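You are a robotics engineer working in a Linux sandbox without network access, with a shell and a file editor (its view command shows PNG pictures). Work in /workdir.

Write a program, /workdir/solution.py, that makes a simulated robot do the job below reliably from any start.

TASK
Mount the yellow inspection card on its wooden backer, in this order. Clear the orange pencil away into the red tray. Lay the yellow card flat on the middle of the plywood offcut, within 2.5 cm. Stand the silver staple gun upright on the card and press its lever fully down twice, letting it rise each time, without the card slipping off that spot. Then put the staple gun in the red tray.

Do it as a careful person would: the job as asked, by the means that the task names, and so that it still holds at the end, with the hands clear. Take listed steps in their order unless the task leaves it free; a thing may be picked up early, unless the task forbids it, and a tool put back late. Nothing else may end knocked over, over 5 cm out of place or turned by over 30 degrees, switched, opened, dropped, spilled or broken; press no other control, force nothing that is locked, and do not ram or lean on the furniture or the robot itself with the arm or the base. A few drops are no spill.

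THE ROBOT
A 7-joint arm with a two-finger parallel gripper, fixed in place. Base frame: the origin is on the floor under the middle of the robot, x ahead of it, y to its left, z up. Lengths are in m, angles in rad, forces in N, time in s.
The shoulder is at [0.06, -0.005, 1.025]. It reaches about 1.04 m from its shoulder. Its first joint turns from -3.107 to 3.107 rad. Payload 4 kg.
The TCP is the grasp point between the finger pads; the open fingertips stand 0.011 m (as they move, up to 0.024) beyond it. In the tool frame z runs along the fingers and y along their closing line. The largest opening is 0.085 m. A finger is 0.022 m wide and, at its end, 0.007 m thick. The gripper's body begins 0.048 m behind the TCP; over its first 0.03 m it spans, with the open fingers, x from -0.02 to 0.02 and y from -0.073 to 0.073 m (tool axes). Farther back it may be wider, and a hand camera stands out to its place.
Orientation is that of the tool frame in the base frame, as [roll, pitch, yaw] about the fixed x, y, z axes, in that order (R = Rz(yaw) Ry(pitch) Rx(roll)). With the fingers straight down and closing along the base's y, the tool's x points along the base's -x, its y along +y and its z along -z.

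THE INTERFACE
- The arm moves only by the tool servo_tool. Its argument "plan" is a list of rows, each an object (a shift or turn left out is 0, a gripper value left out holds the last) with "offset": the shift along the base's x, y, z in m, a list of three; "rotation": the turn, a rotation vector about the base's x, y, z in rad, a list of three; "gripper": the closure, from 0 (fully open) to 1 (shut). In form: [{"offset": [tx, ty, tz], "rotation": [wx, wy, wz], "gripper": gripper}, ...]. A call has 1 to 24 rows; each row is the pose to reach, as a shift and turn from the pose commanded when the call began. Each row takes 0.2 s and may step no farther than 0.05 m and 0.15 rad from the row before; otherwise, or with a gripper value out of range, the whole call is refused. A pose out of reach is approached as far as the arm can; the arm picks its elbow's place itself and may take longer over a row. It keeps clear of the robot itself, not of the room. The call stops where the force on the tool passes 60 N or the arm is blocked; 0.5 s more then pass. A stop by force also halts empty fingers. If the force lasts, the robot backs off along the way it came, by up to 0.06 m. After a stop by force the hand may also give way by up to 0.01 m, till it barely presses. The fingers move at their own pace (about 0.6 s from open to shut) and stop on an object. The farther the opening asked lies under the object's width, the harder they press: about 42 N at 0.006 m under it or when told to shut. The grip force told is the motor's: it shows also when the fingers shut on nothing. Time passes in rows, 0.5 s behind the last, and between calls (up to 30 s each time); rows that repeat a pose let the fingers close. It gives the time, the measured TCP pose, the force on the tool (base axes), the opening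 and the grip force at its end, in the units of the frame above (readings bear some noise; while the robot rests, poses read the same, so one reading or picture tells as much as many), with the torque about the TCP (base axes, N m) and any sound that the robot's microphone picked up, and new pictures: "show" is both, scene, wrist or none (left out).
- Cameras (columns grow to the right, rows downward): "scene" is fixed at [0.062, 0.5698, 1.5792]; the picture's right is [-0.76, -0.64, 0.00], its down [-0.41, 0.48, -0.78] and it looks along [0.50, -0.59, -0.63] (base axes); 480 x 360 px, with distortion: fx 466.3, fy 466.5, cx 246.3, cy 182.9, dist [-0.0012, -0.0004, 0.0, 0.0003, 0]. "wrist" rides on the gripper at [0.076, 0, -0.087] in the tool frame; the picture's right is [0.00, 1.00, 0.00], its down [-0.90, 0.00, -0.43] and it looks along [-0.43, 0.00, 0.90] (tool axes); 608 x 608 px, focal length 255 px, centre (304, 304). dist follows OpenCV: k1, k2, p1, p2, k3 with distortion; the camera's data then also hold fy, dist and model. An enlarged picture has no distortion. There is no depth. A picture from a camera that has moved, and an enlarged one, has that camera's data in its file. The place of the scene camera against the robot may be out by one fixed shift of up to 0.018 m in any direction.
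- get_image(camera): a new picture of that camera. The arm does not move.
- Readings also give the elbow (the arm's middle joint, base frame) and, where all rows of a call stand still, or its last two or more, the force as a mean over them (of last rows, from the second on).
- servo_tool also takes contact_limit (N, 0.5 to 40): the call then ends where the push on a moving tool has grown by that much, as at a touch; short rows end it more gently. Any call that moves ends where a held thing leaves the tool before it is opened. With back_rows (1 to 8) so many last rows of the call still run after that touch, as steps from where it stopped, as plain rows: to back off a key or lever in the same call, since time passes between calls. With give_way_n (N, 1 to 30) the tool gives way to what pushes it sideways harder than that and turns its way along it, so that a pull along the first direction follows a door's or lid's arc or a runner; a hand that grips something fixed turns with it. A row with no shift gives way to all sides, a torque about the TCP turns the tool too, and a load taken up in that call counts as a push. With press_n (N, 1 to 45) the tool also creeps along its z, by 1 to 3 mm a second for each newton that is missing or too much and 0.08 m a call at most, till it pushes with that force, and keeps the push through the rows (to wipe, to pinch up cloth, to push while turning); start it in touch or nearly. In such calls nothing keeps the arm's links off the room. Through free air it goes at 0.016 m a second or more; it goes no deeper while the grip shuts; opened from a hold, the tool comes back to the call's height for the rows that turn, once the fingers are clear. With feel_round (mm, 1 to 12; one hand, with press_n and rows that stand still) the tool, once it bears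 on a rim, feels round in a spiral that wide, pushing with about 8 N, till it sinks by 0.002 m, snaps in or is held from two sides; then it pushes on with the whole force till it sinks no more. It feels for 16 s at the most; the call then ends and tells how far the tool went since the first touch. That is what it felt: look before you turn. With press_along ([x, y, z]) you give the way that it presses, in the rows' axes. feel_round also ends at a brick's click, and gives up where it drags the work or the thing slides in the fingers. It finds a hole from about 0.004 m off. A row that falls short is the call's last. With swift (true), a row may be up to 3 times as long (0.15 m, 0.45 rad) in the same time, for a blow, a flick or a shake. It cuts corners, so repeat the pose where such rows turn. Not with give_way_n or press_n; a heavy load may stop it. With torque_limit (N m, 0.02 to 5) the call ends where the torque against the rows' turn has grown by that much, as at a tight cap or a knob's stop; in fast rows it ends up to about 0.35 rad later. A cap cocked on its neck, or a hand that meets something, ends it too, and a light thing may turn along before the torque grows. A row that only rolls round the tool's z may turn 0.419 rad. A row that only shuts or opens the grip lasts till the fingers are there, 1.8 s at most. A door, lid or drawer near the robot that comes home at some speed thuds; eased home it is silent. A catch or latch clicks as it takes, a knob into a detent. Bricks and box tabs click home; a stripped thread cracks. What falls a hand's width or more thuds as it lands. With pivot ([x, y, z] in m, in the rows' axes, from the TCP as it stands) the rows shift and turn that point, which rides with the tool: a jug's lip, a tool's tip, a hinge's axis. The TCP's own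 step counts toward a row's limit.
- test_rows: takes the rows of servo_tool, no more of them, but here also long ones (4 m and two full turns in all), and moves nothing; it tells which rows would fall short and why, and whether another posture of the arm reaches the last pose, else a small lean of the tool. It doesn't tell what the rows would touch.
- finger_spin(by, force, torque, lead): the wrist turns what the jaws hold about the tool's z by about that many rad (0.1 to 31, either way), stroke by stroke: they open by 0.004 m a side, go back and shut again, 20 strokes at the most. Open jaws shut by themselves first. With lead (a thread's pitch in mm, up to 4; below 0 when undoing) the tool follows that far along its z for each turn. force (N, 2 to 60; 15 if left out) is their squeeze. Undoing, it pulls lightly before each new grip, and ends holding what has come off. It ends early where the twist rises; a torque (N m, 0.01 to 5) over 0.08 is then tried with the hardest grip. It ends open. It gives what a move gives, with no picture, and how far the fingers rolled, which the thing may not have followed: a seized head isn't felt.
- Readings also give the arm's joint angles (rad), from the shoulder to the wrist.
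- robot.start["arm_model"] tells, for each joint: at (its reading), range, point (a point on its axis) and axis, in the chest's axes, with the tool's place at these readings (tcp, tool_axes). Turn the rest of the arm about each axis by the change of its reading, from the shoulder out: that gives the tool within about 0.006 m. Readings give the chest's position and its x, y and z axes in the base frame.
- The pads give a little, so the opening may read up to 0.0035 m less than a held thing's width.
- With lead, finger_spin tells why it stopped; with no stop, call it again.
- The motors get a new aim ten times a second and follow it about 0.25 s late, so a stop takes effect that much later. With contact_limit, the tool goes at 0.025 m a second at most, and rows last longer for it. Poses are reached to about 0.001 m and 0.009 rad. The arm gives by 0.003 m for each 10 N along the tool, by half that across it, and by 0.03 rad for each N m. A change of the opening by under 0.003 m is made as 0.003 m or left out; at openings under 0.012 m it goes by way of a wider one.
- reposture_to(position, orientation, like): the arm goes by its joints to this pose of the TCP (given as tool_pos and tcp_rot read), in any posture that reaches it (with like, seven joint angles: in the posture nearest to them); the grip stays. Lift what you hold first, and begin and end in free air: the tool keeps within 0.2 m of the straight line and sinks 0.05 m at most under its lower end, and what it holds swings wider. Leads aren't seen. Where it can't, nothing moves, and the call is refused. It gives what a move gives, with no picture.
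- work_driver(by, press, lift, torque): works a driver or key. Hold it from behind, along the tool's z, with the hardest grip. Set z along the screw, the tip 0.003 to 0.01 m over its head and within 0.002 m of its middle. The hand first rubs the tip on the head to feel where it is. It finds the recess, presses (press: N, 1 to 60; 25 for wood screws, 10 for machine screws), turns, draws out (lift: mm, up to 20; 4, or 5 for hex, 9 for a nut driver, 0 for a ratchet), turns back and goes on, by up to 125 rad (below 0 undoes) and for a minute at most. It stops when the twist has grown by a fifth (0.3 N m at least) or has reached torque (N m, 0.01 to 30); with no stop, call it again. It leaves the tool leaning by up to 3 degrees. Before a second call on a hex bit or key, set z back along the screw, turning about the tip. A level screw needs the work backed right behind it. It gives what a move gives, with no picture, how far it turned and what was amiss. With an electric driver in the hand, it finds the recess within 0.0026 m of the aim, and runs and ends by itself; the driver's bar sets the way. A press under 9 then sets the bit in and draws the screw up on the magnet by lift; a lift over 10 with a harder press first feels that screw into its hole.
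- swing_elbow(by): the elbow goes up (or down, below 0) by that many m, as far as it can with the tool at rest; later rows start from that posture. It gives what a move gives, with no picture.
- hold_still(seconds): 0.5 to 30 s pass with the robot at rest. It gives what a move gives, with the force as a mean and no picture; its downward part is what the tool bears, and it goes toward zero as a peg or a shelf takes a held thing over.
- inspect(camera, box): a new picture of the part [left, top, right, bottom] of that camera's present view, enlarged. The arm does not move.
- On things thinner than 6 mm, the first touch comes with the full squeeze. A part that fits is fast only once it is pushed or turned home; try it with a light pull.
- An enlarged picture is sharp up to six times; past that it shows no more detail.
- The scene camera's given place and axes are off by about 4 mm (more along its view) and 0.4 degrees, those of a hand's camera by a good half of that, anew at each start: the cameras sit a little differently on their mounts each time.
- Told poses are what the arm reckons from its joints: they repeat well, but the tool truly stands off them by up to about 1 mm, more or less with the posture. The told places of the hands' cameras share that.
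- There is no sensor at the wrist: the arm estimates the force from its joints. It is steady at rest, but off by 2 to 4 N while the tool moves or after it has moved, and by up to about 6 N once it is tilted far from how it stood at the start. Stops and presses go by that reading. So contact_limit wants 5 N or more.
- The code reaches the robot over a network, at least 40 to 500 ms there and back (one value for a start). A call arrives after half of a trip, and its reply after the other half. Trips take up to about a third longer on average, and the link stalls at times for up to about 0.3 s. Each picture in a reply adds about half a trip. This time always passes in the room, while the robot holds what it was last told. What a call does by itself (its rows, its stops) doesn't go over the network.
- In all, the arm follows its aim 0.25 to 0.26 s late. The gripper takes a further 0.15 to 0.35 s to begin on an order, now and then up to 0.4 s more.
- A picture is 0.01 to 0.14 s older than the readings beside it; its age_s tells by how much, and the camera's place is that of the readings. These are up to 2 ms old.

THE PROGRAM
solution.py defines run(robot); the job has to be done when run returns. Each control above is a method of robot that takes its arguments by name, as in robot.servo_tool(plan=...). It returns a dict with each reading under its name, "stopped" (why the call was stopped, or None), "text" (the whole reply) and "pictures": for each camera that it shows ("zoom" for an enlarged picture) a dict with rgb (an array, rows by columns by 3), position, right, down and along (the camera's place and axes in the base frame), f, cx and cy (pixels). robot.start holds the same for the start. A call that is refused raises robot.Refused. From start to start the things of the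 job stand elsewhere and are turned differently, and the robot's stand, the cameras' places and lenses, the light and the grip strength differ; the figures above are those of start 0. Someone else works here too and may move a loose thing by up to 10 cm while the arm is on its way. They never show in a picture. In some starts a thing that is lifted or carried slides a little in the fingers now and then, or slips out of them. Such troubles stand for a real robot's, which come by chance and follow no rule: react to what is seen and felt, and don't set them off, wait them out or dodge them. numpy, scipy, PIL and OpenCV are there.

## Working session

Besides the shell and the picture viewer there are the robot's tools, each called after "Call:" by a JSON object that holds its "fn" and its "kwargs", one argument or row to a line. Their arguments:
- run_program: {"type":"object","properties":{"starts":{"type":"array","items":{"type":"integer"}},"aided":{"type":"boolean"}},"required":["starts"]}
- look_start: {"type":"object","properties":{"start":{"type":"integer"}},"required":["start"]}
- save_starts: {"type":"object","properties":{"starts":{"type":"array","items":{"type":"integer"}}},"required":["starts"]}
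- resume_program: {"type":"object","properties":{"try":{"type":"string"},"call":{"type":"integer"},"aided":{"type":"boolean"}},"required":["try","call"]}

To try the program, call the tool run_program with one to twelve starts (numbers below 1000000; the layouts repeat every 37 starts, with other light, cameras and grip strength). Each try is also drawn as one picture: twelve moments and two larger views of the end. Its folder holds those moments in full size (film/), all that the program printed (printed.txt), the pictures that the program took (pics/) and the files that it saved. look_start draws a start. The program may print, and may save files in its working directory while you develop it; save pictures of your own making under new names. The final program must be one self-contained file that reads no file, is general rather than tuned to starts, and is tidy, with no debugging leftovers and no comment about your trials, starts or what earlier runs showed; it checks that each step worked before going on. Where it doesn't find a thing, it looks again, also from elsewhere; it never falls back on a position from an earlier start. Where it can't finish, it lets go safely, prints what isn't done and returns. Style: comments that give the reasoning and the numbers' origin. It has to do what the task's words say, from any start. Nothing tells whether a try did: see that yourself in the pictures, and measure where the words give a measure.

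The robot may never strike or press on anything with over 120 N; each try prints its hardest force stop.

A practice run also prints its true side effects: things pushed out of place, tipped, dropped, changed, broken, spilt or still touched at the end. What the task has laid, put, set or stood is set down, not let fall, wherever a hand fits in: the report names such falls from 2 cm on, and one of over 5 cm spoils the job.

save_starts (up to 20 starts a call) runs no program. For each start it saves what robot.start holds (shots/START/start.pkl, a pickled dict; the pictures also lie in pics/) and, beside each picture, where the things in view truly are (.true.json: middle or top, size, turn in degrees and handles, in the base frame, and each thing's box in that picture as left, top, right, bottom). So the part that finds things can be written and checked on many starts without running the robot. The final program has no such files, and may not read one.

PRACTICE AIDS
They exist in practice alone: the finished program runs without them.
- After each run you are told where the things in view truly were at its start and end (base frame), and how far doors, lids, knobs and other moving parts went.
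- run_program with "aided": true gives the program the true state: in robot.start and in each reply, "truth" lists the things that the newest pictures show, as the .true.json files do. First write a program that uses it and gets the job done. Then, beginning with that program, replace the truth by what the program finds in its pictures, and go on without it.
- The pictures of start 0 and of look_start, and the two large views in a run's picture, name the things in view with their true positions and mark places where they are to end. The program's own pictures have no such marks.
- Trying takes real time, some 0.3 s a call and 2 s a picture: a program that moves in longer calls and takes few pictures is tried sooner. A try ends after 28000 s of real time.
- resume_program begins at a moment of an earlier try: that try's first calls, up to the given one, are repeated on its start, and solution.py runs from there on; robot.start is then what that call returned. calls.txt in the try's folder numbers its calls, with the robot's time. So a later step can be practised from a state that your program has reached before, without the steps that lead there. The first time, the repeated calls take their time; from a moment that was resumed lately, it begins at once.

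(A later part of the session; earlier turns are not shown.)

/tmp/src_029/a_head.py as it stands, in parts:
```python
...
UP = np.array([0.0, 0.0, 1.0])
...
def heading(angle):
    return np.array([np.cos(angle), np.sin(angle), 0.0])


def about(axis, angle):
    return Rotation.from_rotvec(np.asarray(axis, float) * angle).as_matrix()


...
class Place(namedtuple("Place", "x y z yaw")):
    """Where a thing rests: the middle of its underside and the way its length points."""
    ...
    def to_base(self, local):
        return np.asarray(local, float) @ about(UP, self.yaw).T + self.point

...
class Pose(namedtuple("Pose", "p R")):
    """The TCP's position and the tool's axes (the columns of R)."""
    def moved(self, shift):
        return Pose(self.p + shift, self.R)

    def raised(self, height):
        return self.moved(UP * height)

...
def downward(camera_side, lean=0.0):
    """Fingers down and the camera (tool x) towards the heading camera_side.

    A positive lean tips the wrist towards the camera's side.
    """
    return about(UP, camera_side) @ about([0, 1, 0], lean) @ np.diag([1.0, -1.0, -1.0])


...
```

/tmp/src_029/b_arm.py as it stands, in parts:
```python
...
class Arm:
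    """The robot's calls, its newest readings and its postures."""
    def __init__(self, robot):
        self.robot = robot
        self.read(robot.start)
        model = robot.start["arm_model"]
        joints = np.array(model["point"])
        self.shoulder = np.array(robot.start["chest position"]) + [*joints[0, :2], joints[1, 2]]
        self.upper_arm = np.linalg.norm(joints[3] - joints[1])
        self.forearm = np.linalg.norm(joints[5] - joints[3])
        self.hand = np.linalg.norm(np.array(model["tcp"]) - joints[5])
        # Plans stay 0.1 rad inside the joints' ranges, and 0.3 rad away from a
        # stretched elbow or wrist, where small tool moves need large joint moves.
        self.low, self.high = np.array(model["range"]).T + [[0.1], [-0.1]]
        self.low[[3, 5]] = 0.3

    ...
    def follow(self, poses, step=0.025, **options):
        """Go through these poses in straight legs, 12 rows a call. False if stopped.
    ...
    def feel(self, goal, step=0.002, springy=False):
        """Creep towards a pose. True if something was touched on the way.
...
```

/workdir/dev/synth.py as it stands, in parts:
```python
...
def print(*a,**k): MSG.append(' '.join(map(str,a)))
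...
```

View /workdir/view/hold.png

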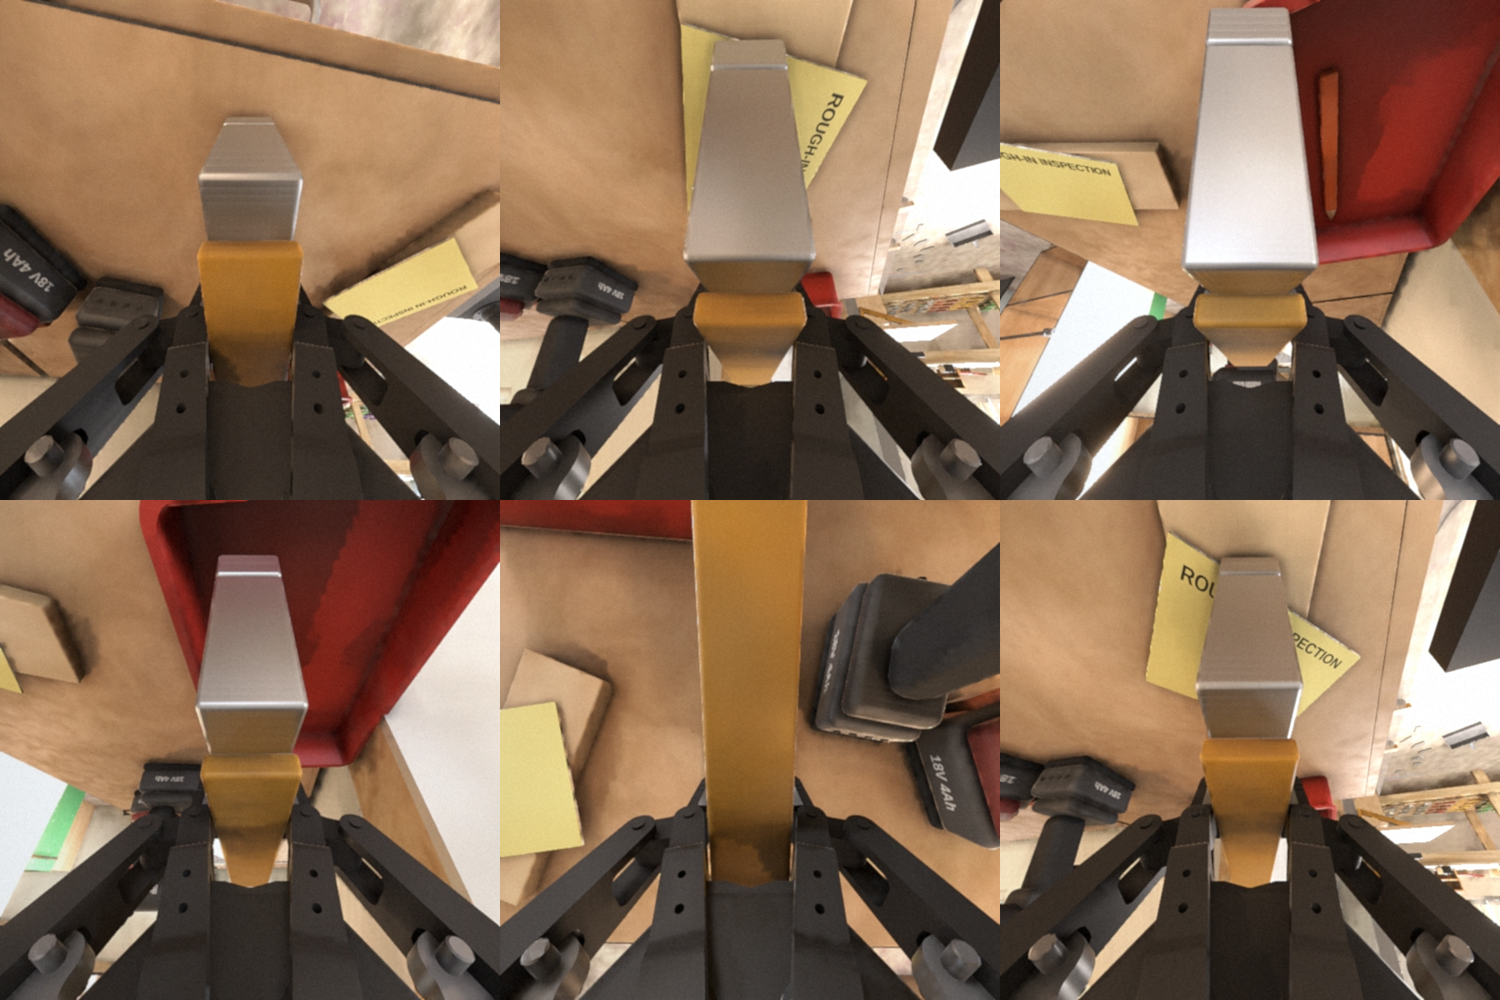

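```bash
cd /workdir; cat > solution.py <<'E'
def run(robot):
    r=robot.servo_tool(plan=[{"gripper":1.0}]*8)
    print(r["gripper_width"], r["finger_force"])
E
grep -n "" runs/038_start7041/calls.txt | sed -n '150,215p' | tr '\n' ';' | cut -c1-2500; sed -n 150,165p runs/038_start7041/log.txt | cut -c1-220
```

```text
150:150 287.5 s servo_tool;151:151 289.9 s servo_tool;152:152 290.0 s get_image;153:153 292.7 s servo_tool;154:154 292.8 s get_image;155:155 296.0 s servo_tool;156:156 297.0 s servo_tool;157:157 299.7 s servo_tool;158:158 301.5 s servo_tool;159:159 302.5 s servo_tool;160:160 303.4 s servo_tool;161:161 304.4 s servo_tool;162:162 305.4 s servo_tool;163:163 306.4 s servo_tool;164:164 307.4 s servo_tool;165:165 312.0 s servo_tool;166:166 313.0 s servo_tool;167:167 314.4 s servo_tool;168:168 316.8 s servo_tool;169:169 316.9 s get_image;170:170 321.5 s servo_tool;171:171 322.9 s servo_tool;172:172 324.2 s swing_elbow;173:173 324.3 s get_image;174:174 328.8 s servo_tool;175:175 330.2 s servo_tool;176:176 330.3 s get_image;177:177 336.2 s servo_tool;178:178 336.3 s get_image;179:179 339.9 s servo_tool;180:180 341.2 s servo_tool;181:181 344.2 s servo_tool;182:182 346.4 s servo_tool;183:183 348.6 s servo_tool;184:184 350.5 s servo_tool;185:185 350.6 s get_image;186:186 352.5 s servo_tool;187:187 352.6 s get_image;188:188 354.1 s servo_tool;189:189 354.2 s get_image;190:190 355.6 s servo_tool;191:191 355.7 s get_image;192:192 357.2 s servo_tool;193:193 357.3 s get_image;194:194 358.7 s servo_tool;195:195 358.8 s get_image;196:196 360.2 s servo_tool;197:197 360.3 s get_image;198:198 361.5 s swing_elbow;199:199 361.6 s get_image;200:200 363.0 s servo_tool;201:201 363.1 s get_image;202:202 364.7 s servo_tool;203:203 365.0 s get_image;204:204 366.4 s servo_tool;205:205 366.5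 s get_image;206:206 368.0 s servo_tool;207:207 368.1 s get_image;208:208 369.3 s swing_elbow;209:209 369.3 s get_image;210:210 370.2 s servo_tool;211:211 370.3 s get_image;212:212 372.1 s servo_tool;213:213 372.2 s get_image;214:214 374.0 s servo_tool;215:215 374.1 s get_image;
snap 27 t 324.2 locate ('tray', 'pencil') w 0.0852
   tray ok [0.5183 0.2965 0.8813] 176 share 0.93 n 105 doubt 0.9 moved 1 err [-1.3 -0.6  1.3] 0.5 tilt 0
   pencil ok [0.5147 0.2648 0.8853] 176 share 0.89 n 114 doubt 1.9 moved 1 err [ 0.8 -0.2  1.3] 1.0 tilt 0
route [0.3768 0.0314 1.1681] cost 0.0 gap 0.044 n 16 cpu 0.0
snap 28 t 330.2 locate ('gun', 'card') w 0.0852
   card ok [ 0.4292 -0.0187  0.8993] 54 share 0.91 n 76 doubt 1.4 moved 2 err [-0.5 -0.6  1.3] 0.3 tilt 0 edge 184
   gun ok [ 0.4364 -0.0022  0.9023] 248 share 0.92 n 115 doubt 0.9 moved 2 err [0.9 0.8 1.3] 0.2 tilt 0
STEP put_gun_away t 330.2
route [ 0.4302 -0.0178  1.0834] cost 0.0 gap 0.0454 n 12 cpu 0.0
snap 29 t 336.2 put_gun_away/move_gun/hover_over ('gun',) w 0.0852
   gun ok [ 0.4353 -0.0018  0.9023] 248 share 0.91 n 113 doubt 0.8 moved 1 err [ 1.  -0.3  1.3] 0.0 tilt 0
route [ 0.4291 -0.0174  1.0834] cost 0.0 gap 0.0452 n 4 cpu 0.0
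feel [ 0.4288 -0.0173  1.0839] -> [ 0.4291 -0.0174  0.9884] got [ 0.4285 -0.0176  0.9881] False F [-1.3  1.   1.3] w 0.0699 q [-0.36  0.22  0.18  1.97 -0.65  1.13 -1.09]
  hold gun t 350.5 [ 0.4295 -0.0174  1.006 ] F [ -0.4   1.1 -11.6] T [ 0.01 -0.26 -0.24] w 0.0357 grip 17.1 go  []
      true 10 in hand [0.0163 0.0003 0.0452] tilt 7 yaw -112.0 z [0.898, 1.02]
route [0.4904 0.3087 1.0464] cost 0.1409 gap 0.0185 n 42 cpu 0.3
```

Call:
{"fn": "run_program", "kwargs": {
  "starts": [0,7030,7031,7032,7033,7034,7035,7036,7037,7038,7039,7041],
  "aided": true
}}

```text
start 0: the program ran to its end; ended at 3 s after 1 calls; force stops 0; side effects: none; picture: runs/039_start0/film.png
truly, at the start (base frame, m): carpenter pencil middle [0.47, -0.031, 0.902], turned -90.0 degrees; punch list tray top [0.656, 0.279, 0.884], turned -3.0 degrees; inspection placard middle [0.681, -0.124, 0.881], turned 0.0 degrees; plywood offcut middle [0.47, -0.019, 0.889], turned -112.0 degrees; staple gun middle [0.641, 0.06, 0.93], turned -118.0 degrees; staple gun lever middle [0.646, 0.069, 1.003], turned to -0.0 degrees (shut 0.0, open 17.0)
truly, at the end (base frame, m): carpenter pencil middle [0.47, -0.031, 0.902], turned -90.0 degrees; punch list tray top [0.656, 0.279, 0.884], turned -3.0 degrees; inspection placard middle [0.681, -0.124, 0.881], turned 0.0 degrees; plywood offcut middle [0.47, -0.019, 0.889], turned -112.0 degrees; staple gun middle [0.641, 0.06, 0.93], turned -118.0 degrees; staple gun lever middle [0.646, 0.069, 1.003], turned to -0.0 degrees (shut 0.0, open 17.0)
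truly, parts that move: staple gun lever turns from 0 (shut) to 17 (open) degrees: -0 at the start, -0 to -0 on the way, -0 at the end
0.0 33.6

start 7030: the program ran to its end; ended at 3 s after 1 calls; force stops 0; side effects: none; picture: runs/039_start7030/film.png
truly, at the start (base frame, m): carpenter pencil middle [0.47, -0.031, 0.902], turned -90.0 degrees; punch list tray top [0.656, 0.279, 0.884], turned -3.0 degrees; inspection placard middle [0.681, -0.124, 0.881], turned 0.0 degrees; plywood offcut middle [0.47, -0.019, 0.889], turned -112.0 degrees; staple gun middle [0.641, 0.06, 0.93], turned -118.0 degrees; staple gun lever middle [0.646, 0.069, 1.003], turned to -0.0 degrees (shut 0.0, open 17.0); impact driver direction switch middle [0.794, 0.049, 1.126], turned to 0.0 degrees (shut 0.0, open 50.0); punch list tray middle [0.656, 0.279, 0.91], turned -3.0 degrees
truly, at the end (base frame, m): carpenter pencil middle [0.47, -0.031, 0.902], turned -90.0 degrees; punch list tray top [0.656, 0.279, 0.884], turned -3.0 degrees; inspection placard middle [0.681, -0.124, 0.881], turned 0.0 degrees; plywood offcut middle [0.47, -0.019, 0.889], turned -112.0 degrees; staple gun middle [0.641, 0.06, 0.93], turned -118.0 degrees; staple gun lever middle [0.646, 0.069, 1.003], turned to -0.0 degrees (shut 0.0, open 17.0); impact driver direction switch middle [0.794, 0.049, 1.126], turned to 0.0 degrees (shut 0.0, open 50.0); punch list tray middle [0.656, 0.279, 0.91], turned -3.0 degrees
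truly, parts that move: staple gun lever turns from 0 (shut) to 17 (open) degrees: -0 at the start, -0 to -0 on the way, -0 at the end; impact driver direction switch turns from 0 (shut) to 50 (open) degrees: 0 at the start, 0 to 0 on the way, 0 at the end
0.0 24.8

start 7031: the program ran to its end; ended at 3 s after 1 calls; force stops 0; side effects: none; picture: runs/039_start7031/film.png
truly, at the start (base frame, m): carpenter pencil middle [0.469, 0.08, 0.902], turned 180.0 degrees; punch list tray top [0.797, -0.071, 0.884], turned 96.0 degrees; inspection placard middle [0.336, -0.408, 0.881], turned -90.0 degrees; plywood offcut middle [0.481, 0.08, 0.889], turned 158.0 degrees; staple gun middle [0.363, -0.104, 0.93], turned -33.0 degrees; staple gun lever middle [0.355, -0.099, 1.003], turned to -0.0 degrees (shut 0.0, open 17.0); impact driver direction switch middle [0.549, -0.244, 1.126], turned to 0.0 degrees (shut 0.0, open 50.0); impact driver middle [0.57, -0.248, 1.028], turned -10.0 degrees; impact driver chuck middle [0.634, -0.259, 1.088], turned to -0.0 degrees (shut 0.0, open 360.0); cordless drill direction switch middle [0.467, -0.36, 1.126], turned to -0.0 degrees (shut 0.0, open 50.0); impact driver trigger middle [0.616, -0.256, 1.029], slid to -0.0 (shut 0.0, open 0.008); cordless drill chuck middle [0.571, -0.322, 1.088], turned to 0.0 degrees (shut 0.0, open 360.0); cordless drill middle [0.488, -0.352, 1.028], turned 20.0 degrees; cordless drill trigger middle [0.531, -0.337, 1.029], slid to -0.0 (shut 0.0, open 0.008); battery pack middle [0.583, -0.25, 0.909], turned -10.0 degrees
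truly, at the end (base frame, m): carpenter pencil middle [0.469, 0.08, 0.902], turned 180.0 degrees; punch list tray top [0.797, -0.071, 0.884], turned 96.0 degrees; inspection placard middle [0.336, -0.408, 0.881], turned -90.0 degrees; plywood offcut middle [0.481, 0.08, 0.889], turned 158.0 degrees; staple gun middle [0.363, -0.104, 0.93], turned -33.0 degrees; staple gun lever middle [0.355, -0.099, 1.003], turned to -0.0 degrees (shut 0.0, open 17.0); impact driver direction switch middle [0.549, -0.244, 1.126], turned to 0.0 degrees (shut 0.0, open 50.0); impact driver middle [0.57, -0.248, 1.028], turned -10.0 degrees; impact driver chuck middle [0.634, -0.259, 1.088], turned to -0.0 degrees (shut 0.0, open 360.0); cordless drill direction switch middle [0.467, -0.36, 1.126], turned to -0.0 degrees (shut 0.0, open 50.0); impact driver trigger middle [0.616, -0.256, 1.029], slid to -0.0 (shut 0.0, open 0.008); cordless drill chuck middle [0.571, -0.322, 1.088], turned to 0.0 degrees (shut 0.0, open 360.0); cordless drill middle [0.488, -0.352, 1.028], turned 20.0 degrees; cordless drill trigger middle [0.531, -0.337, 1.029], slid to -0.0 (shut 0.0, open 0.008); battery pack middle [0.583, -0.25, 0.909], turned -10.0 degrees
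truly, parts that move: staple gun lever turns from 0 (shut) to 17 (open) degrees: -0 at the start, -0 to -0 on the way, -0 at the end; impact driver direction switch turns from 0 (shut) to 50 (open) degrees: 0 at the start, 0 to 0 on the way, 0 at the end; impact driver chuck turns from 0 (shut) to 360 (open) degrees: -0 at the start, -0 to -0 on the way, -0 at the end; cordless drill direction switch turns from 0 (shut) to 50 (open) degrees: -0 at the start, -0 to -0 on the way, -0 at the end; impact driver trigger slides from 0 (shut) to 8 (open) mm: -0 at the start, -0 to -0 on the way, -0 at the end; cordless drill chuck turns from 0 (shut) to 360 (open) degrees: 0 at the start, 0 to 0 on the way, 0 at the end; cordless drill trigger slides from 0 (shut) to 8 (open) mm: -0 at the start, -0 to -0 on the way, -0 at the end
0.0 22.0

start 7032: the program ran to its end; ended at 3 s after 1 calls; force stops 0; side effects: none; picture: runs/039_start7032/film.png
truly, at the start (base frame, m): carpenter pencil middle [0.42, 0.019, 0.902], turned -90.0 degrees; punch list tray top [0.497, 0.301, 0.884], turned -3.0 degrees; inspection placard middle [0.605, -0.083, 0.881], turned 0.0 degrees; plywood offcut middle [0.42, 0.031, 0.889], turned -112.0 degrees; staple gun middle [0.59, 0.08, 0.93], turned -90.0 degrees; staple gun lever middle [0.59, 0.09, 1.003], turned to -0.0 degrees (shut 0.0, open 17.0)
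truly, at the end (base frame, m): carpenter pencil middle [0.42, 0.019, 0.902], turned -90.0 degrees; punch list tray top [0.497, 0.301, 0.884], turned -3.0 degrees; inspection placard middle [0.605, -0.083, 0.881], turned 0.0 degrees; plywood offcut middle [0.42, 0.031, 0.889], turned -112.0 degrees; staple gun middle [0.59, 0.08, 0.93], turned -90.0 degrees; staple gun lever middle [0.59, 0.09, 1.003], turned to -0.0 degrees (shut 0.0, open 17.0)
truly, parts that move: staple gun lever turns from 0 (shut) to 17 (open) degrees: -0 at the start, -0 to -0 on the way, -0 at the end
0.0 16.5

start 7033: the program ran to its end; ended at 3 s after 1 calls; force stops 0; side effects: none; picture: runs/039_start7033/film.png
truly, at the start (base frame, m): carpenter pencil middle [0.42, -0.031, 0.902], turned -90.0 degrees; punch list tray top [0.504, 0.24, 0.884], turned 7.0 degrees; inspection placard middle [0.659, -0.142, 0.881], turned 0.0 degrees; plywood offcut middle [0.42, -0.019, 0.889], turned -112.0 degrees; staple gun middle [0.628, 0.005, 0.93], turned 66.0 degrees; staple gun lever middle [0.624, -0.004, 1.003], turned to -0.0 degrees (shut 0.0, open 17.0)
truly, at the end (base frame, m): carpenter pencil middle [0.42, -0.031, 0.902], turned -90.0 degrees; punch list tray top [0.504, 0.24, 0.884], turned 7.0 degrees; inspection placard middle [0.659, -0.142, 0.881], turned 0.0 degrees; plywood offcut middle [0.42, -0.019, 0.889], turned -112.0 degrees; staple gun middle [0.628, 0.005, 0.93], turned 66.0 degrees; staple gun lever middle [0.624, -0.004, 1.003], turned to -0.0 degrees (shut 0.0, open 17.0)
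truly, parts that move: staple gun lever turns from 0 (shut) to 17 (open) degrees: -0 at the start, -0 to -0 on the way, -0 at the end
0.0 30.4

start 7034: the program ran to its end; ended at 3 s after 1 calls; force stops 0; side effects: none; picture: runs/039_start7034/film.png
truly, at the start (base frame, m): carpenter pencil middle [0.42, -0.081, 0.902], turned -90.0 degrees; punch list tray top [0.559, 0.24, 0.884], turned 8.0 degrees; inspection placard middle [0.674, -0.182, 0.881], turned 0.0 degrees; plywood offcut middle [0.42, -0.069, 0.889], turned -112.0 degrees; staple gun middle [0.627, -0.088, 0.93], turned 179.0 degrees; staple gun lever middle [0.637, -0.088, 1.003], turned to -0.0 degrees (shut 0.0, open 17.0); impact driver direction switch middle [0.744, -0.001, 1.126], turned to 0.0 degrees (shut 0.0, open 50.0)
truly, at the end (base frame, m): carpenter pencil middle [0.42, -0.081, 0.902], turned -90.0 degrees; punch list tray top [0.559, 0.24, 0.884], turned 8.0 degrees; inspection placard middle [0.674, -0.182, 0.881], turned 0.0 degrees; plywood offcut middle [0.42, -0.069, 0.889], turned -112.0 degrees; staple gun middle [0.627, -0.088, 0.93], turned 179.0 degrees; staple gun lever middle [0.637, -0.088, 1.003], turned to -0.0 degrees (shut 0.0, open 17.0); impact driver direction switch middle [0.744, -0.001, 1.126], turned to 0.0 degrees (shut 0.0, open 50.0)
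truly, parts that move: staple gun lever turns from 0 (shut) to 17 (open) degrees: -0 at the start, -0 to -0 on the way, -0 at the end; impact driver direction switch turns from 0 (shut) to 50 (open) degrees: 0 at the start, 0 to 0 on the way, 0 at the end
0.0 30.5

start 7035: the program ran to its end; ended at 3 s after 1 calls; force stops 0; side effects: none; picture: runs/039_start7035/film.png
truly, at the start (base frame, m): carpenter pencil middle [0.42, -0.031, 0.902], turned -90.0 degrees; punch list tray top [0.479, 0.289, 0.884], turned 7.0 degrees; inspection placard middle [0.651, -0.15, 0.881], turned 0.0 degrees; plywood offcut middle [0.42, -0.019, 0.889], turned -112.0 degrees; staple gun middle [0.64, 0.065, 0.93], turned 83.0 degrees; staple gun lever middle [0.639, 0.055, 1.003], turned to -0.0 degrees (shut 0.0, open 17.0); impact driver direction switch middle [0.744, 0.049, 1.126], turned to 0.0 degrees (shut 0.0, open 50.0); impact driver middle [0.748, 0.07, 1.028], turned 80.0 degrees; impact driver chuck middle [0.759, 0.134, 1.088], turned to -0.0 degrees (shut 0.0, open 360.0); impact driver trigger middle [0.756, 0.116, 1.029], slid to -0.0 (shut 0.0, open 0.008); punch list tray middle [0.479, 0.289, 0.91], turned 7.0 degrees
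truly, at the end (base frame, m): carpenter pencil middle [0.42, -0.031, 0.902], turned -90.0 degrees; punch list tray top [0.479, 0.289, 0.884], turned 7.0 degrees; inspection placard middle [0.651, -0.15, 0.881], turned 0.0 degrees; plywood offcut middle [0.42, -0.019, 0.889], turned -112.0 degrees; staple gun middle [0.64, 0.065, 0.93], turned 83.0 degrees; staple gun lever middle [0.639, 0.055, 1.003], turned to -0.0 degrees (shut 0.0, open 17.0); impact driver direction switch middle [0.744, 0.049, 1.126], turned to 0.0 degrees (shut 0.0, open 50.0); impact driver middle [0.748, 0.07, 1.028], turned 80.0 degrees; impact driver chuck middle [0.759, 0.134, 1.088], turned to -0.0 degrees (shut 0.0, open 360.0); punch list tray middle [0.479, 0.289, 0.91], turned 7.0 degrees
truly, parts that move: staple gun lever turns from 0 (shut) to 17 (open) degrees: -0 at the start, -0 to -0 on the way, -0 at the end; impact driver direction switch turns from 0 (shut) to 50 (open) degrees: 0 at the start, 0 to 0 on the way, 0 at the end; impact driver chuck turns from 0 (shut) to 360 (open) degrees: -0 at the start, -0 to -0 on the way, -0 at the end; impact driver trigger slides from 0 (shut) to 8 (open) mm: -0 at the start, -0 to -0 on the way, -0 at the end
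0.0 28.2

start 7036: the program ran to its end; ended at 3 s after 1 calls; force stops 0; side effects: none; picture: runs/039_start7036/film.png
truly, at the start (base frame, m): carpenter pencil middle [0.42, -0.081, 0.902], turned -90.0 degrees; punch list tray top [0.653, 0.217, 0.884], turned -6.0 degrees; inspection placard middle [0.705, -0.185, 0.881], turned 0.0 degrees; plywood offcut middle [0.42, -0.069, 0.889], turned -112.0 degrees; staple gun middle [0.59, -0.02, 0.93], turned -90.0 degrees; staple gun lever middle [0.59, -0.01, 1.003], turned to -0.0 degrees (shut 0.0, open 17.0); pipe wrench middle [0.495, 0.569, 1.095], turned -32.0 degrees; punch list tray middle [0.653, 0.217, 0.91], turned -6.0 degrees
truly, at the end (base frame, m): carpenter pencil middle [0.42, -0.081, 0.902], turned -90.0 degrees; punch list tray top [0.653, 0.217, 0.884], turned -6.0 degrees; inspection placard middle [0.705, -0.185, 0.881], turned 0.0 degrees; plywood offcut middle [0.42, -0.069, 0.889], turned -112.0 degrees; staple gun middle [0.59, -0.02, 0.93], turned -90.0 degrees; staple gun lever middle [0.59, -0.01, 1.003], turned to -0.0 degrees (shut 0.0, open 17.0); pipe wrench middle [0.495, 0.569, 1.095], turned -32.0 degrees; punch list tray middle [0.653, 0.217, 0.91], turned -6.0 degrees
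truly, parts that move: staple gun lever turns from 0 (shut) to 17 (open) degrees: -0 at the start, -0 to -0 on the way, -0 at the end
0.0 25.6

start 7037: the program ran to its end; ended at 3 s after 1 calls; force stops 0; side effects: none; picture: runs/039_start7037/film.png
truly, at the start (base frame, m): carpenter pencil middle [0.42, 0.019, 0.902], turned -90.0 degrees; punch list tray top [0.455, 0.315, 0.884], turned -149.0 degrees; inspection placard middle [0.787, -0.112, 0.881], turned 0.0 degrees; plywood offcut middle [0.42, 0.031, 0.889], turned -112.0 degrees; staple gun middle [0.581, -0.064, 0.93], turned -102.0 degrees; staple gun lever middle [0.583, -0.054, 1.003], turned to -0.0 degrees (shut 0.0, open 17.0)
truly, at the end (base frame, m): carpenter pencil middle [0.42, 0.019, 0.902], turned -90.0 degrees; punch list tray top [0.455, 0.315, 0.884], turned -149.0 degrees; inspection placard middle [0.787, -0.112, 0.881], turned 0.0 degrees; plywood offcut middle [0.42, 0.031, 0.889], turned -112.0 degrees; staple gun middle [0.581, -0.064, 0.93], turned -102.0 degrees; staple gun lever middle [0.583, -0.054, 1.003], turned to -0.0 degrees (shut 0.0, open 17.0)
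truly, parts that move: staple gun lever turns from 0 (shut) to 17 (open) degrees: -0 at the start, -0 to -0 on the way, -0 at the end
0.0 18.3

start 7038: the program ran to its end; ended at 3 s after 1 calls; force stops 0; side effects: none; picture: runs/039_start7038/film.png
truly, at the start (base frame, m): carpenter pencil middle [0.42, -0.031, 0.902], turned -90.0 degrees; punch list tray top [0.466, 0.281, 0.884], turned -7.0 degrees; inspection placard middle [0.643, -0.164, 0.881], turned 0.0 degrees; plywood offcut middle [0.42, -0.019, 0.889], turned -112.0 degrees; staple gun middle [0.633, 0.037, 0.93], turned 92.0 degrees; staple gun lever middle [0.633, 0.027, 1.003], turned to -0.0 degrees (shut 0.0, open 17.0); punch list tray middle [0.466, 0.281, 0.91], turned -7.0 degrees; impact driver chuck middle [0.759, 0.134, 1.088], turned to -0.0 degrees (shut 0.0, open 360.0); pipe wrench middle [0.495, 0.619, 1.095], turned -32.0 degrees; impact driver trigger middle [0.756, 0.116, 1.029], slid to -0.0 (shut 0.0, open 0.008); impact driver middle [0.748, 0.07, 1.028], turned 80.0 degrees
truly, at the end (base frame, m): carpenter pencil middle [0.42, -0.031, 0.902], turned -90.0 degrees; punch list tray top [0.466, 0.281, 0.884], turned -7.0 degrees; inspection placard middle [0.643, -0.164, 0.881], turned 0.0 degrees; plywood offcut middle [0.42, -0.019, 0.889], turned -112.0 degrees; staple gun middle [0.633, 0.037, 0.93], turned 92.0 degrees; staple gun lever middle [0.633, 0.027, 1.003], turned to -0.0 degrees (shut 0.0, open 17.0); punch list tray middle [0.466, 0.281, 0.91], turned -7.0 degrees; impact driver chuck middle [0.759, 0.134, 1.088], turned to -0.0 degrees (shut 0.0, open 360.0); impact driver direction switch middle [0.744, 0.049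, 1.126], turned to 0.0 degrees (shut 0.0, open 50.0); pipe wrench middle [0.495, 0.619, 1.095], turned -32.0 degrees; impact driver middle [0.748, 0.07, 1.028], turned 80.0 degrees
truly, parts that move: staple gun lever turns from 0 (shut) to 17 (open) degrees: -0 at the start, -0 to -0 on the way, -0 at the end; impact driver chuck turns from 0 (shut) to 360 (open) degrees: -0 at the start, -0 to -0 on the way, -0 at the end; impact driver trigger slides from 0 (shut) to 8 (open) mm: -0 at the start, -0 to -0 on the way, -0 at the end; impact driver direction switch turns from 0 (shut) to 50 (open) degrees: 0 at the start, 0 to 0 on the way, 0 at the end
0.0 35.1

start 7039: the program ran to its end; ended at 3 s after 1 calls; force stops 0; side effects: none; picture: runs/039_start7039/film.png
truly, at the start (base frame, m): carpenter pencil middle [0.42, 0.019, 0.902], turned -90.0 degrees; punch list tray top [0.59, 0.3, 0.884], turned 0.0 degrees; inspection placard middle [0.891, -0.112, 0.881], turned 0.0 degrees; plywood offcut middle [0.42, 0.031, 0.889], turned -112.0 degrees; staple gun middle [0.599, 0.117, 0.93], turned -44.0 degrees; staple gun lever middle [0.592, 0.124, 1.003], turned to -0.0 degrees (shut 0.0, open 17.0); impact driver direction switch middle [0.744, 0.099, 1.126], turned to 0.0 degrees (shut 0.0, open 50.0); impact driver middle [0.748, 0.12, 1.028], turned 80.0 degrees
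truly, at the end (base frame, m): carpenter pencil middle [0.42, 0.019, 0.902], turned -90.0 degrees; punch list tray top [0.59, 0.3, 0.884], turned 0.0 degrees; inspection placard middle [0.891, -0.112, 0.881], turned 0.0 degrees; plywood offcut middle [0.42, 0.031, 0.889], turned -112.0 degrees; staple gun middle [0.599, 0.117, 0.93], turned -44.0 degrees; staple gun lever middle [0.592, 0.124, 1.003], turned to -0.0 degrees (shut 0.0, open 17.0); impact driver direction switch middle [0.744, 0.099, 1.126], turned to 0.0 degrees (shut 0.0, open 50.0); impact driver middle [0.748, 0.12, 1.028], turned 80.0 degrees
truly, parts that move: staple gun lever turns from 0 (shut) to 17 (open) degrees: -0 at the start, -0 to -0 on the way, -0 at the end; impact driver direction switch turns from 0 (shut) to 50 (open) degrees: 0 at the start, 0 to 0 on the way, 0 at the end
0.0 36.0

start 7041: the program ran to its end; ended at 3 s after 1 calls; force stops 0; side effects: none; picture: runs/039_start7041/film.png
truly, at the start (base frame, m): carpenter pencil middle [0.42, -0.031, 0.902], turned -90.0 degrees; punch list tray top [0.517, 0.296, 0.884], turned 175.0 degrees; inspection placard middle [0.729, -0.147, 0.881], turned 0.0 degrees; plywood offcut middle [0.42, -0.019, 0.889], turned -112.0 degrees; staple gun middle [0.612, -0.079, 0.93], turned -81.0 degrees; staple gun lever middle [0.61, -0.069, 1.003], turned to -0.0 degrees (shut 0.0, open 17.0)
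truly, at the end (base frame, m): carpenter pencil middle [0.42, -0.031, 0.902], turned -90.0 degrees; punch list tray top [0.517, 0.296, 0.884], turned 175.0 degrees; inspection placard middle [0.729, -0.147, 0.881], turned 0.0 degrees; plywood offcut middle [0.42, -0.019, 0.889], turned -112.0 degrees; staple gun middle [0.612, -0.079, 0.93], turned -81.0 degrees; staple gun lever middle [0.61, -0.069, 1.003], turned to -0.0 degrees (shut 0.0, open 17.0)
truly, parts that move: staple gun lever turns from 0 (shut) to 17 (open) degrees: -0 at the start, -0 to -0 on the way, -0 at the end
0.0 15.4
```

```bash
cd /workdir; cat > dev/exp_grip.py <<'E'

def gun_truth(robot):
    r=robot.get_image(camera='wrist')
    for t in r['truth']:
        if t['name']=='staple gun': return t
    r=robot.get_image(camera='scene')
    for t in r['truth']:
        if t['name']=='staple gun': return t

def describe(t,arm):
    c=np.array(t['centre']); nose=heading(np.radians(t['yaw']))
    a,b=t['foot_top_z']; tilt=np.degrees((b-a-0.1)/0.177)
    hd=np.array(t['handles'][0])-c
    sign=1 if hd[2]<0.019 else -1     # +: tail down
    return sign*tilt, a

def run(robot):
    robot.start.setdefault('arm_model',MODEL)
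    arm=Arm(robot)
    t=gun_truth(robot); home=Place(*t['centre'][:2],t['foot_top_z'][0],np.radians(t['yaw']))
    for lean,side,u,h in TRIALS:
        t=gun_truth(robot)
        if t['tilt']>2: print('toppled',t); return
        gun=Place(*t['centre'][:2],t['foot_top_z'][0],np.radians(t['yaw']))
        R=about(heading(gun.yaw+np.pi/2),lean)@downward(gun.yaw+side)
        grip=Pose(gun.to_base([u,0,h])-0.013*R[:,2],R)
        arm.follow([arm.pose.raised(max(0,grip.p[2]+0.1-arm.pose.p[2])),grip.raised(0.1)],opening=0.07)
        arm.follow([grip.raised(0.02)],0.015)
        if arm.feel(grip,0.005): print('touch',(arm.pose.p-grip.p).round(4))
        arm.grip(0); w0=arm.opening; f0=arm.force.copy(); g=arm.pose
        out=f'lean {lean:5.2f} side {side:.0f} u {u*1000:4.0f} h {h*1000:3.0f} w {w0*1000:.1f} Fz {f0[2]:.1f}'
        arm.follow([g.raised(0.05)],0.006)
        def note(tag):
            t=gun_truth(robot); tilt,low=describe(t,arm)
            return f' | {tag} w {arm.opening*1000:.1f} tilt {tilt:.1f} sag {(gun.z+arm.pose.p[2]-g.p[2]-low)*1000:.0f} mid {(gun.z+0.05+arm.pose.p[2]-g.p[2]-t["centre"][2])*1000:.0f}'
        out+=note('lift')
        up=g.raised(0.05)
        for k in range(2):
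            a=Pose(up.p+[0.04,0.05,0.02],about(UP,0.5)@up.R); b=Pose(up.p+[0.0,-0.05,0.02],about(UP,-0.3)@up.R)
            arm.follow([a],0.02); arm.follow([b],0.02); arm.follow([up],0.02)
        out+=note('carry')
        t=gun_truth(robot); c=np.array(t['centre'])
        back=up.moved((home.point-c)*[1,1,0]); arm.follow([back],0.01)
        arm.feel(back.raised(-0.07),0.003)
        out+=note('down')+f' Fz {arm.force[2]:.1f}'
        arm.grip(0.07)
        arm.follow([arm.pose.raised(0.1)],0.015)
        print(out)
E
python3 - <<'E'
import pickle
s=pickle.load(open('/workdir/shots/0/start.pkl','rb'))
open('/workdir/dev/model.py','w').write('MODEL='+repr(s['arm_model'])+'\n')
print(str(s['arm_model'])[:600])
E
cat src/a_head.py src/b_arm.py dev/model.py dev/exp_grip.py > solution.py
cat >> solution.py <<'E'
TRIALS=[(l,0,u,0.075) for l in (0,0.25,0.55) for u in (0.01,0.0,-0.01,-0.02)]
E
python3 -m py_compile solution.py
```

```text
{'at': [-0.03683, 0.04084, 0.62483, 1.29207, -0.02443, 1.81759, -2.48692], 'range': [[-3.05433, 3.05433], [-2.19911, 2.19911], [-3.05433, 3.05433], [0.03491, 2.53073], [-3.05433, 3.05433], [-2.04204, 2.04204], [-3.05433, 3.05433]], 'point': [[0.06, 0.0, -0.1284], [0.0598, -0.0054, 0.0], [0.0681, -0.0121, 0.2102], [0.0806, -0.0073, 0.4203], [0.2448, -0.1255, 0.4708], [0.3264, -0.188, 0.4965], [0.3263, -0.1878, 0.3291]], 'axis': [[0.0, 0.0, 1.0], [0.0368, 0.9993, 0.0], [-0.0408, 0.0015, -0.9992], [0.614, 0.789, -0.0239], [-0.7691, 0.5911, -0.243], [0.6094, 0.7928, -0.0001], [0.0011, -0.0007, 1.0
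```

Call:
{"fn": "resume_program", "kwargs": {
  "try": "038_start7041",
  "call": 176,
  "aided": true
}}

```text
start 7041: the program ran to its end; ended at 679 s after 261 calls; force stops 0; side effects: stapler was dropped, not set down; staple gun was let fall 6 cm into its place; picture: runs/040_start7041/film.png
truly, at the start (base frame, m): carpenter pencil middle [0.42, -0.031, 0.902], turned -90.0 degrees; punch list tray top [0.517, 0.296, 0.884], turned 175.0 degrees; inspection placard middle [0.729, -0.147, 0.881], turned 0.0 degrees; plywood offcut middle [0.42, -0.019, 0.889], turned -112.0 degrees; staple gun middle [0.612, -0.079, 0.93], turned -81.0 degrees; staple gun lever middle [0.61, -0.069, 1.003], turned to -0.0 degrees (shut 0.0, open 17.0)
truly, at the end (base frame, m): carpenter pencil middle [0.526, 0.264, 0.888], turned -5.0 degrees; punch list tray top [0.517, 0.296, 0.884], turned 175.0 degrees; inspection placard middle [0.409, -0.062, 0.899], turned 54.0 degrees; plywood offcut middle [0.422, -0.019, 0.889], turned -112.0 degrees; staple gun middle [0.471, 0.034, 0.949], turned -89.0 degrees; staple gun lever middle [0.472, 0.045, 1.022], turned to -0.0 degrees (shut 0.0, open 17.0); impact driver direction switch middle [0.744, 0.049, 1.126], turned to 0.0 degrees (shut 0.0, open 50.0); impact driver middle [0.748, 0.07, 1.028], turned 80.0 degrees; impact driver trigger middle [0.756, 0.116, 1.029], slid to -0.0 (shut 0.0, open 0.008); punch list tray middle [0.517, 0.296, 0.91], turned 175.0 degrees; impact driver chuck middle [0.759, 0.134, 1.088], turned to -0.0 degrees (shut 0.0, open 360.0); battery pack middle [0.75, 0.083, 0.909], turned 80.0 degrees; battery pack release button middle [0.76, 0.142, 0.921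], turned to -0.0 degrees (shut 0.0, open 14.0); cordless drill chuck middle [0.822, 0.071, 1.088], turned to 0.0 degrees (shut 0.0, open 360.0); cordless drill trigger middle [0.837, 0.031, 1.029], slid to -0.0 (shut 0.0, open 0.008); cordless drill middle [0.852, -0.012, 1.028], turned 110.0 degrees
truly, parts that move: staple gun lever turns from 0 (shut) to 17 (open) degrees: -0 at the start, -0 to 17 on the way, -0 at the end; impact driver direction switch turns from 0 (shut) to 50 (open) degrees: 0 at the start, 0 to 0 on the way, 0 at the end; impact driver chuck turns from 0 (shut) to 360 (open) degrees: -0 at the start, -0 to -0 on the way, -0 at the end; impact driver trigger slides from 0 (shut) to 8 (open) mm: -0 at the start, -0 to -0 on the way, -0 at the end; cordless drill chuck turns from 0 (shut) to 360 (open) degrees: 0 at the start, 0 to 0 on the way, 0 at the end; cordless drill direction switch turns from 0 (shut) to 50 (open) degrees: -0 at the start, -0 to -0 on the way, -0 at the end; battery pack release button turns from 0 (shut) to 14 (open) degrees: -0 at the start, -0 to -0 on the way, -0 at the end; battery pack release button turns from 0 (shut) to 14 (open) degrees: -0 at the start, -0 to -0 on the way, -0 at the end
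lean  0.00 side 0 u   10 h  75 w 36.0 Fz 0.7 | lift w 36.0 tilt 0.0 sag 0 mid 0 | carry w 36.0 tilt 0.0 sag 0 mid 0 | down w 36.0 tilt 0.0 sag 0 mid 0 Fz -7.4
lean  0.00 side 0 u    0 h  75 w 38.4 Fz -0.2 | lift w 38.4 tilt 0.3 sag 1 mid 1 | carry w 38.1 tilt 1.3 sag 3 mid 1 | down w 38.1 tilt -0.6 sag 1 mid 0 Fz -10.0
lean  0.00 side 0 u  -10 h  75 w 39.9 Fz 2.1 | lift w 39.3 tilt -4.2 sag 10 mid 3 | carry w 38.7 tilt -6.5 sag 14 mid 4 | down w 38.4 tilt -5.2 sag 12 mid 4 Fz -8.1
lean  0.00 side 0 u  -20 h  75 w 41.1 Fz 1.9 | lift w 38.7 tilt -11.7 sag 27 mid 9 | carry w 37.5 tilt -15.5 sag 35 mid 11 | down w 37.5 tilt -15.2 sag 35 mid 12 Fz -8.2
lean  0.25 side 0 u   10 h  75 w 34.8 Fz -1.2 | lift w 34.5 tilt -0.3 sag 0 mid 0 | carry w 34.5 tilt -0.3 sag 1 mid 0 | down w 34.5 tilt 0.0 sag 0 mid 0 Fz -6.2
lean  0.25 side 0 u    0 h  75 w 35.1 Fz 1.1 | lift w 35.1 tilt 0.0 sag 0 mid 0 | carry w 35.1 tilt 0.3 sag 1 mid -0 | down w 35.1 tilt 0.0 sag 0 mid 0 Fz -4.6
lean  0.25 side 0 u  -10 h  75 w 37.5 Fz 0.8 | lift w 37.5 tilt -0.3 sag 1 mid 0 | carry w 37.5 tilt 0.0 sag -0 mid -0 | down w 37.5 tilt 0.0 sag 0 mid 0 Fz -4.7
lean  0.25 side 0 u  -20 h  75 w 39.3 Fz -0.1 | lift w 38.7 tilt 0.0 sag 1 mid 1 | carry w 38.7 tilt 0.0 sag 1 mid 1 | down w 38.4 tilt 0.0 sag 1 mid 1 Fz -5.4
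lean  0.55 side 0 u   10 h  75 w 39.9 Fz 1.6 | lift w 35.7 tilt 8.7 sag 25 mid 11 | carry w 35.1 tilt 10.7 sag 29 mid 12 | down w 35.1 tilt 10.4 sag 29 mid 13 Fz -8.0
lean  0.55 side 0 u    0 h  75 w 41.7 Fz 2.2 | lift w 32.1 tilt 0.0 sag 36 mid 36 | carry w 31.5 tilt -8.1 sag 50 mid 38 | down w 31.5 tilt 0.0 sag 37 mid 37 Fz -5.8
lean  0.55 side 0 u  -10 h  75 w 44.4 Fz 1.6 | lift w 31.5 tilt 0.0 sag 38 mid 38 | carry w 31.5 tilt -6.2 sag 50 mid 40 | down w 31.5 tilt 0.0 sag 39 mid 39 Fz -4.5
lean  0.55 side 0 u  -20 h  75 w 46.8 Fz 0.2 | lift w 46.5 tilt 0.3 sag 1 mid 1 | carry w 0.0 tilt 1.9 sag 55 mid 52 | down w 0.0 tilt 1.6 sag -17 mid -20 Fz 0.7
```

```bash
cd /workdir; cat dev/synth.py; cat dev/fake.py | head -120
```

```text
"""Kinematic dry run of the job on made-up layouts."""
import sys,traceback,inspect
exec(open('dev/data.py').read()); load_eyes(); exec(open('src/e_job.py').read())
H=pickle.load(open('/tmp/hulls.pkl','rb')); START=pickle.load(open('shots/0/start.pkl','rb'))
class Refused(Exception): pass
class Rb: start=START; Refused=Refused
def setp(arm,pose): arm.pose=Pose(np.array(pose.p),np.array(pose.R)); arm.joints=arm.posture(arm.pose); arm.stopped=None
def servo(self,shifts,rotations=None,opening=None,**o):
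    R=self.pose.R if rotations is None else Rotation.from_rotvec(rotations[-1]).as_matrix()@self.pose.R
    setp(self,Pose(self.pose.p+np.array(shifts[-1]),R))
    if opening is not None: self.opening=opening
    return True
def follow(self,poses,step=0.025,opening=None,**o):
    setp(self,poses[-1])
    if opening is not None: self.opening=opening
    return True
def feel(self,goal,step=0.002,springy=False):
    who=inspect.stack(0)[1].function
    setp(self,goal.raised({'creep':0,'move_pencil':0.024,'set_down':0.06,'touch_card':0.014}.get(who,0))); return who!='creep'
def grip(self,opening):
    f=inspect.stack(0)[1]
    self.opening={'pencil':0.014,'card':0.003,'gun':0.036}[f.frame.f_locals['name']] if f.function=='take' else opening
    setp(self,self.pose)
Arm.servo,Arm.follow,Arm.feel,Arm.grip=servo,follow,feel,grip
Eyes.look=lambda self,*names,held=None:set(names); Eyes.felt=lambda *a:None
def press(self): self.hover_over('gun',self.plan_press); self.presses+=1
Job.press_lever=press
LOG=[]
_reach=Job.reach
def reach(self,options,skip=()):
    o=_reach(self,options,skip); LOG.append((inspect.stack(0)[1].function,STEP[0],o.gap)); return o
Job.reach=reach
_route=Planner.route
def route(self,*a,**k):
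    r=_route(self,*a,**k)
    if r is None: MSG.append(' '*9+'blocked'+STEP[0]+' '*16)
    else:
        goal,opening,load,skip=a
        LOG.append(('route',STEP[0],self.rate_samples(np.array([p.p for p in r]),np.array([p.R for p in r]),hand_balls(opening) if load is None else with_load(opening,load),self.room.gauge(skip)).gap))
    return r
Planner.route=route
STEP=['']; SEQ=[]
for n,c in dict(move_pencil='P',slide_card_to_edge='e',centre_card='c',move_card='C',stand_gun_on_card='G',stand_gun_aside='a',press_lever='l',put_gun_away='T').items():
    def w(self,f=getattr(Job,n),c=c): STEP[0]=c; SEQ.append(c); f(self)
    setattr(Job,n,w)
MSG=[]; _print=print
def make(seed):
    g=np.random.default_rng(seed); rot=g.random()<0.1; real=seed>=3700
    if real: rot=seed%37 in (1,21)
    s,o0,(corner,cell,field),edge,end,top=H[0] if rot else H[g.integers(1,len(H))]
    o0=Place(*o0); o=o0 if rot else Place(g.choice([0,0,0.05]),g.choice([-0.05,0,0,0.05]),0,0)
    if real: o=bench_frame(seed)
    d=o.point-o0.point
    job=Job(Rb()); room=job.room; room.top=top; room.clutter=corner+d,cell,field
    room.edge=Place(*(np.array(edge[:3])+d),edge[3]); room.end=end; job.eyes.top_doubt=0.005; job.eyes.edge_sure=True
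    at=lambda x,y,a,z=0:Place(*o.to_base([x,y,top+z]),o.yaw+np.radians(a))
    T=room.things; T['plywood']=at(0.42,-0.019,-112); T['pencil']=at(0.42,-0.019,-90,0.018)
    for k in ('tray','gun','card'):
        for _ in range(2000):
            if k=='tray': p=at(g.uniform(0.66 if seed>=2000 else 0.43,0.8),g.uniform(0.235,0.3),g.normal(0,9)+180*g.integers(2))
            if k=='gun':
                p=at(g.uniform(0.56,0.65),g.uniform(-0.14,0.09),g.uniform(0,360)) if g.random()<0.85 else at(g.uniform(0.37,0.6),g.uniform(0.0,0.3),g.uniform(0,360))
            if k=='card': p=at(g.uniform(0.85,0.91) if rot else g.uniform(0.58,0.9),g.uniform(-0.165,-0.12) if g.random()<0.85 else g.uniform(-0.12,-0.07),0 if g.random()<0.8 and not 1000<=seed<2000 else g.uniform(-30,30)*(3 if 1000<=seed<2000 else 1))
            P=p.to_base(np.vstack([GUN_POINTS,outline(GUN,0.01)]) if k=='gun' else np.vstack([outline(SIZES[k],0.01),outline(SIZES[k],0.01)+SIZES[k][2]*UP]))+0.002*UP
            if room.gauge(('bench',))(P).min()>{'gun':0.01,'card':0.008,'tray':-0.012}[k] and (k!='tray' or ndimage.map_coordinates(field,((P-corner-d)/cell).T,order=1,cval=1).min()>0.004) and room.inside_edge(P).min()>-0.015: break
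        T[k]=layout_truth(seed)[k]._replace(z=top) if real else p
    setp(job.arm,Pose(job.arm.shoulder+0.37*heading(0)+0.25*UP,downward(0,-0.5)))
    job.arm.opening=OPEN
    f=lambda k:"%.3f %6.3f %4.0f"%(*o.to_local(T[k].point)[:2],np.degrees(wrapped(T[k].yaw-o.yaw)))
    return job,f"o {o.x:.2f} {o.y:5.2f} card {f('card')} gun {f('gun')} tray {f('tray')}"
def print(*a,**k): MSG.append(' '.join(map(str,a)))
if __name__=='__main__' and len(sys.argv)>1:
  for seed in eval(sys.argv[1]):
    job,txt=make(seed); LOG.clear(); SEQ.clear(); MSG.clear(); t=time.time(); res='ok'
    job.look_round=lambda n:(_ for _ in ()).throw(GiveUp('cramped')) if sum('Setback' in m for m in MSG)>5 else None
    try: job.run()
    except GiveUp as e: res='FAIL'
    except Exception as e: res='CRASH '+traceback.format_exc()[-300:]
    w=min([l for l in LOG if not (l[0]=='move_card') and l[:2] not in (('carry','P'),('hover_over','l'))]+[('','',1)],key=lambda l:l[2])
    _print(seed,res,''.join(SEQ),txt,'gap %.0f'%(w[2]*1000),w[:2],sorted(set(m[9:-16] for m in MSG)),'%.0fs'%(time.time()-t),flush=True)
"""Kinematic stand-in for the robot: checks that the plans exist in every layout."""
import sys,json,pickle,time,numpy as np
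src=''.join(open(f).read() for f in ['src/a_head.py','src/b_arm.py','src/c_room.py','dev/truth_eyes.py','src/e_job.py'])
exec(src)
def layout(s):
    d=pickle.load(open(f'shots/{s}/start.pkl','rb')); T={}
    for c in ['wrist','scene']:
        for t in json.load(open(f'shots/{s}/pics/000_{c}.true.json'))['things']: T[t['name']]=t
    d['truth']=list(T.values()); return d
class R: Refused=KeyError
def make(s):
    r=R(); r.start=layout(s); job=Job(r); job.eyes.search(); return job
def put(arm,pose): arm.pose=pose; arm.joints=arm.posture(pose)
class FakeArm(Arm):
    def raise_elbow(s): pass
    def reposture(s,pose): put(s,pose); return True
    def servo(s,shifts,rotations=None,opening=None,**o):
        s.stopped=None; sh=np.array(shifts[-1],float); R=s.pose.R if rotations is None else Rotation.from_rotvec(rotations[-1]).as_matrix()@s.pose.R
        put(s,Pose(s.pose.p+sh,R))
        if opening is not None:
            s.opening=opening
            if opening==0: s.opening={'move_pencil':0.0139,'move_card':0.0029,'move_gun':0.0345}.get(sys._getframe(2).f_code.co_name,0)
        return True
    def feel(s,goal,step=0):
        if sys._getframe(1).f_code.co_name in('move_gun','move_card'): put(s,goal); return False
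        put(s,goal.raised(0.012)); return True
class FakeEyes(Eyes):
    def snap(s,tag=''): pass
    def look(s,*n): return True
    def felt(s,*a): pass
class Job2(Job):
    def press_lever(s):
        s.hover_over('gun',s.plan_press); s.presses+=1
def whole(s,change=None):
    global Arm,Eyes,JOB
    Arm,Eyes=FakeArm,FakeEyes
    r=R(); r.start=layout(s); job=JOB=Job2(r); job.TRIES=3; low=[]
    if change: change(job)
    re=job.reach
    def reach(o,*a,**k):
        rt=job.planner.route; got=[]
        def route(*a): x=rt(*a); got.append(x[0].gap); return x
        job.planner.route=route
        try: x=re(o,*a,**k)
        finally: job.planner.route=rt
        f=sys._getframe(1); nm=f.f_code.co_name+'<'+f.f_back.f_code.co_name
        if got and min(got)<0.008: low.append(f'{nm} route {np.round(got,3)}')
        if x.gap<0.006 and x.gap!=0 and 'card' not in nm[:9]: low.append(f'{nm} gap {x.gap:.3f}')
        return x
    job.reach=reach; t=time.time()
    try: job.run(); res='ok'
    except GiveUp as e: res='GIVEUP '+str(e)
    print(s,res,f'{time.time()-t:.0f}s',sorted(set(low)),flush=True)
```

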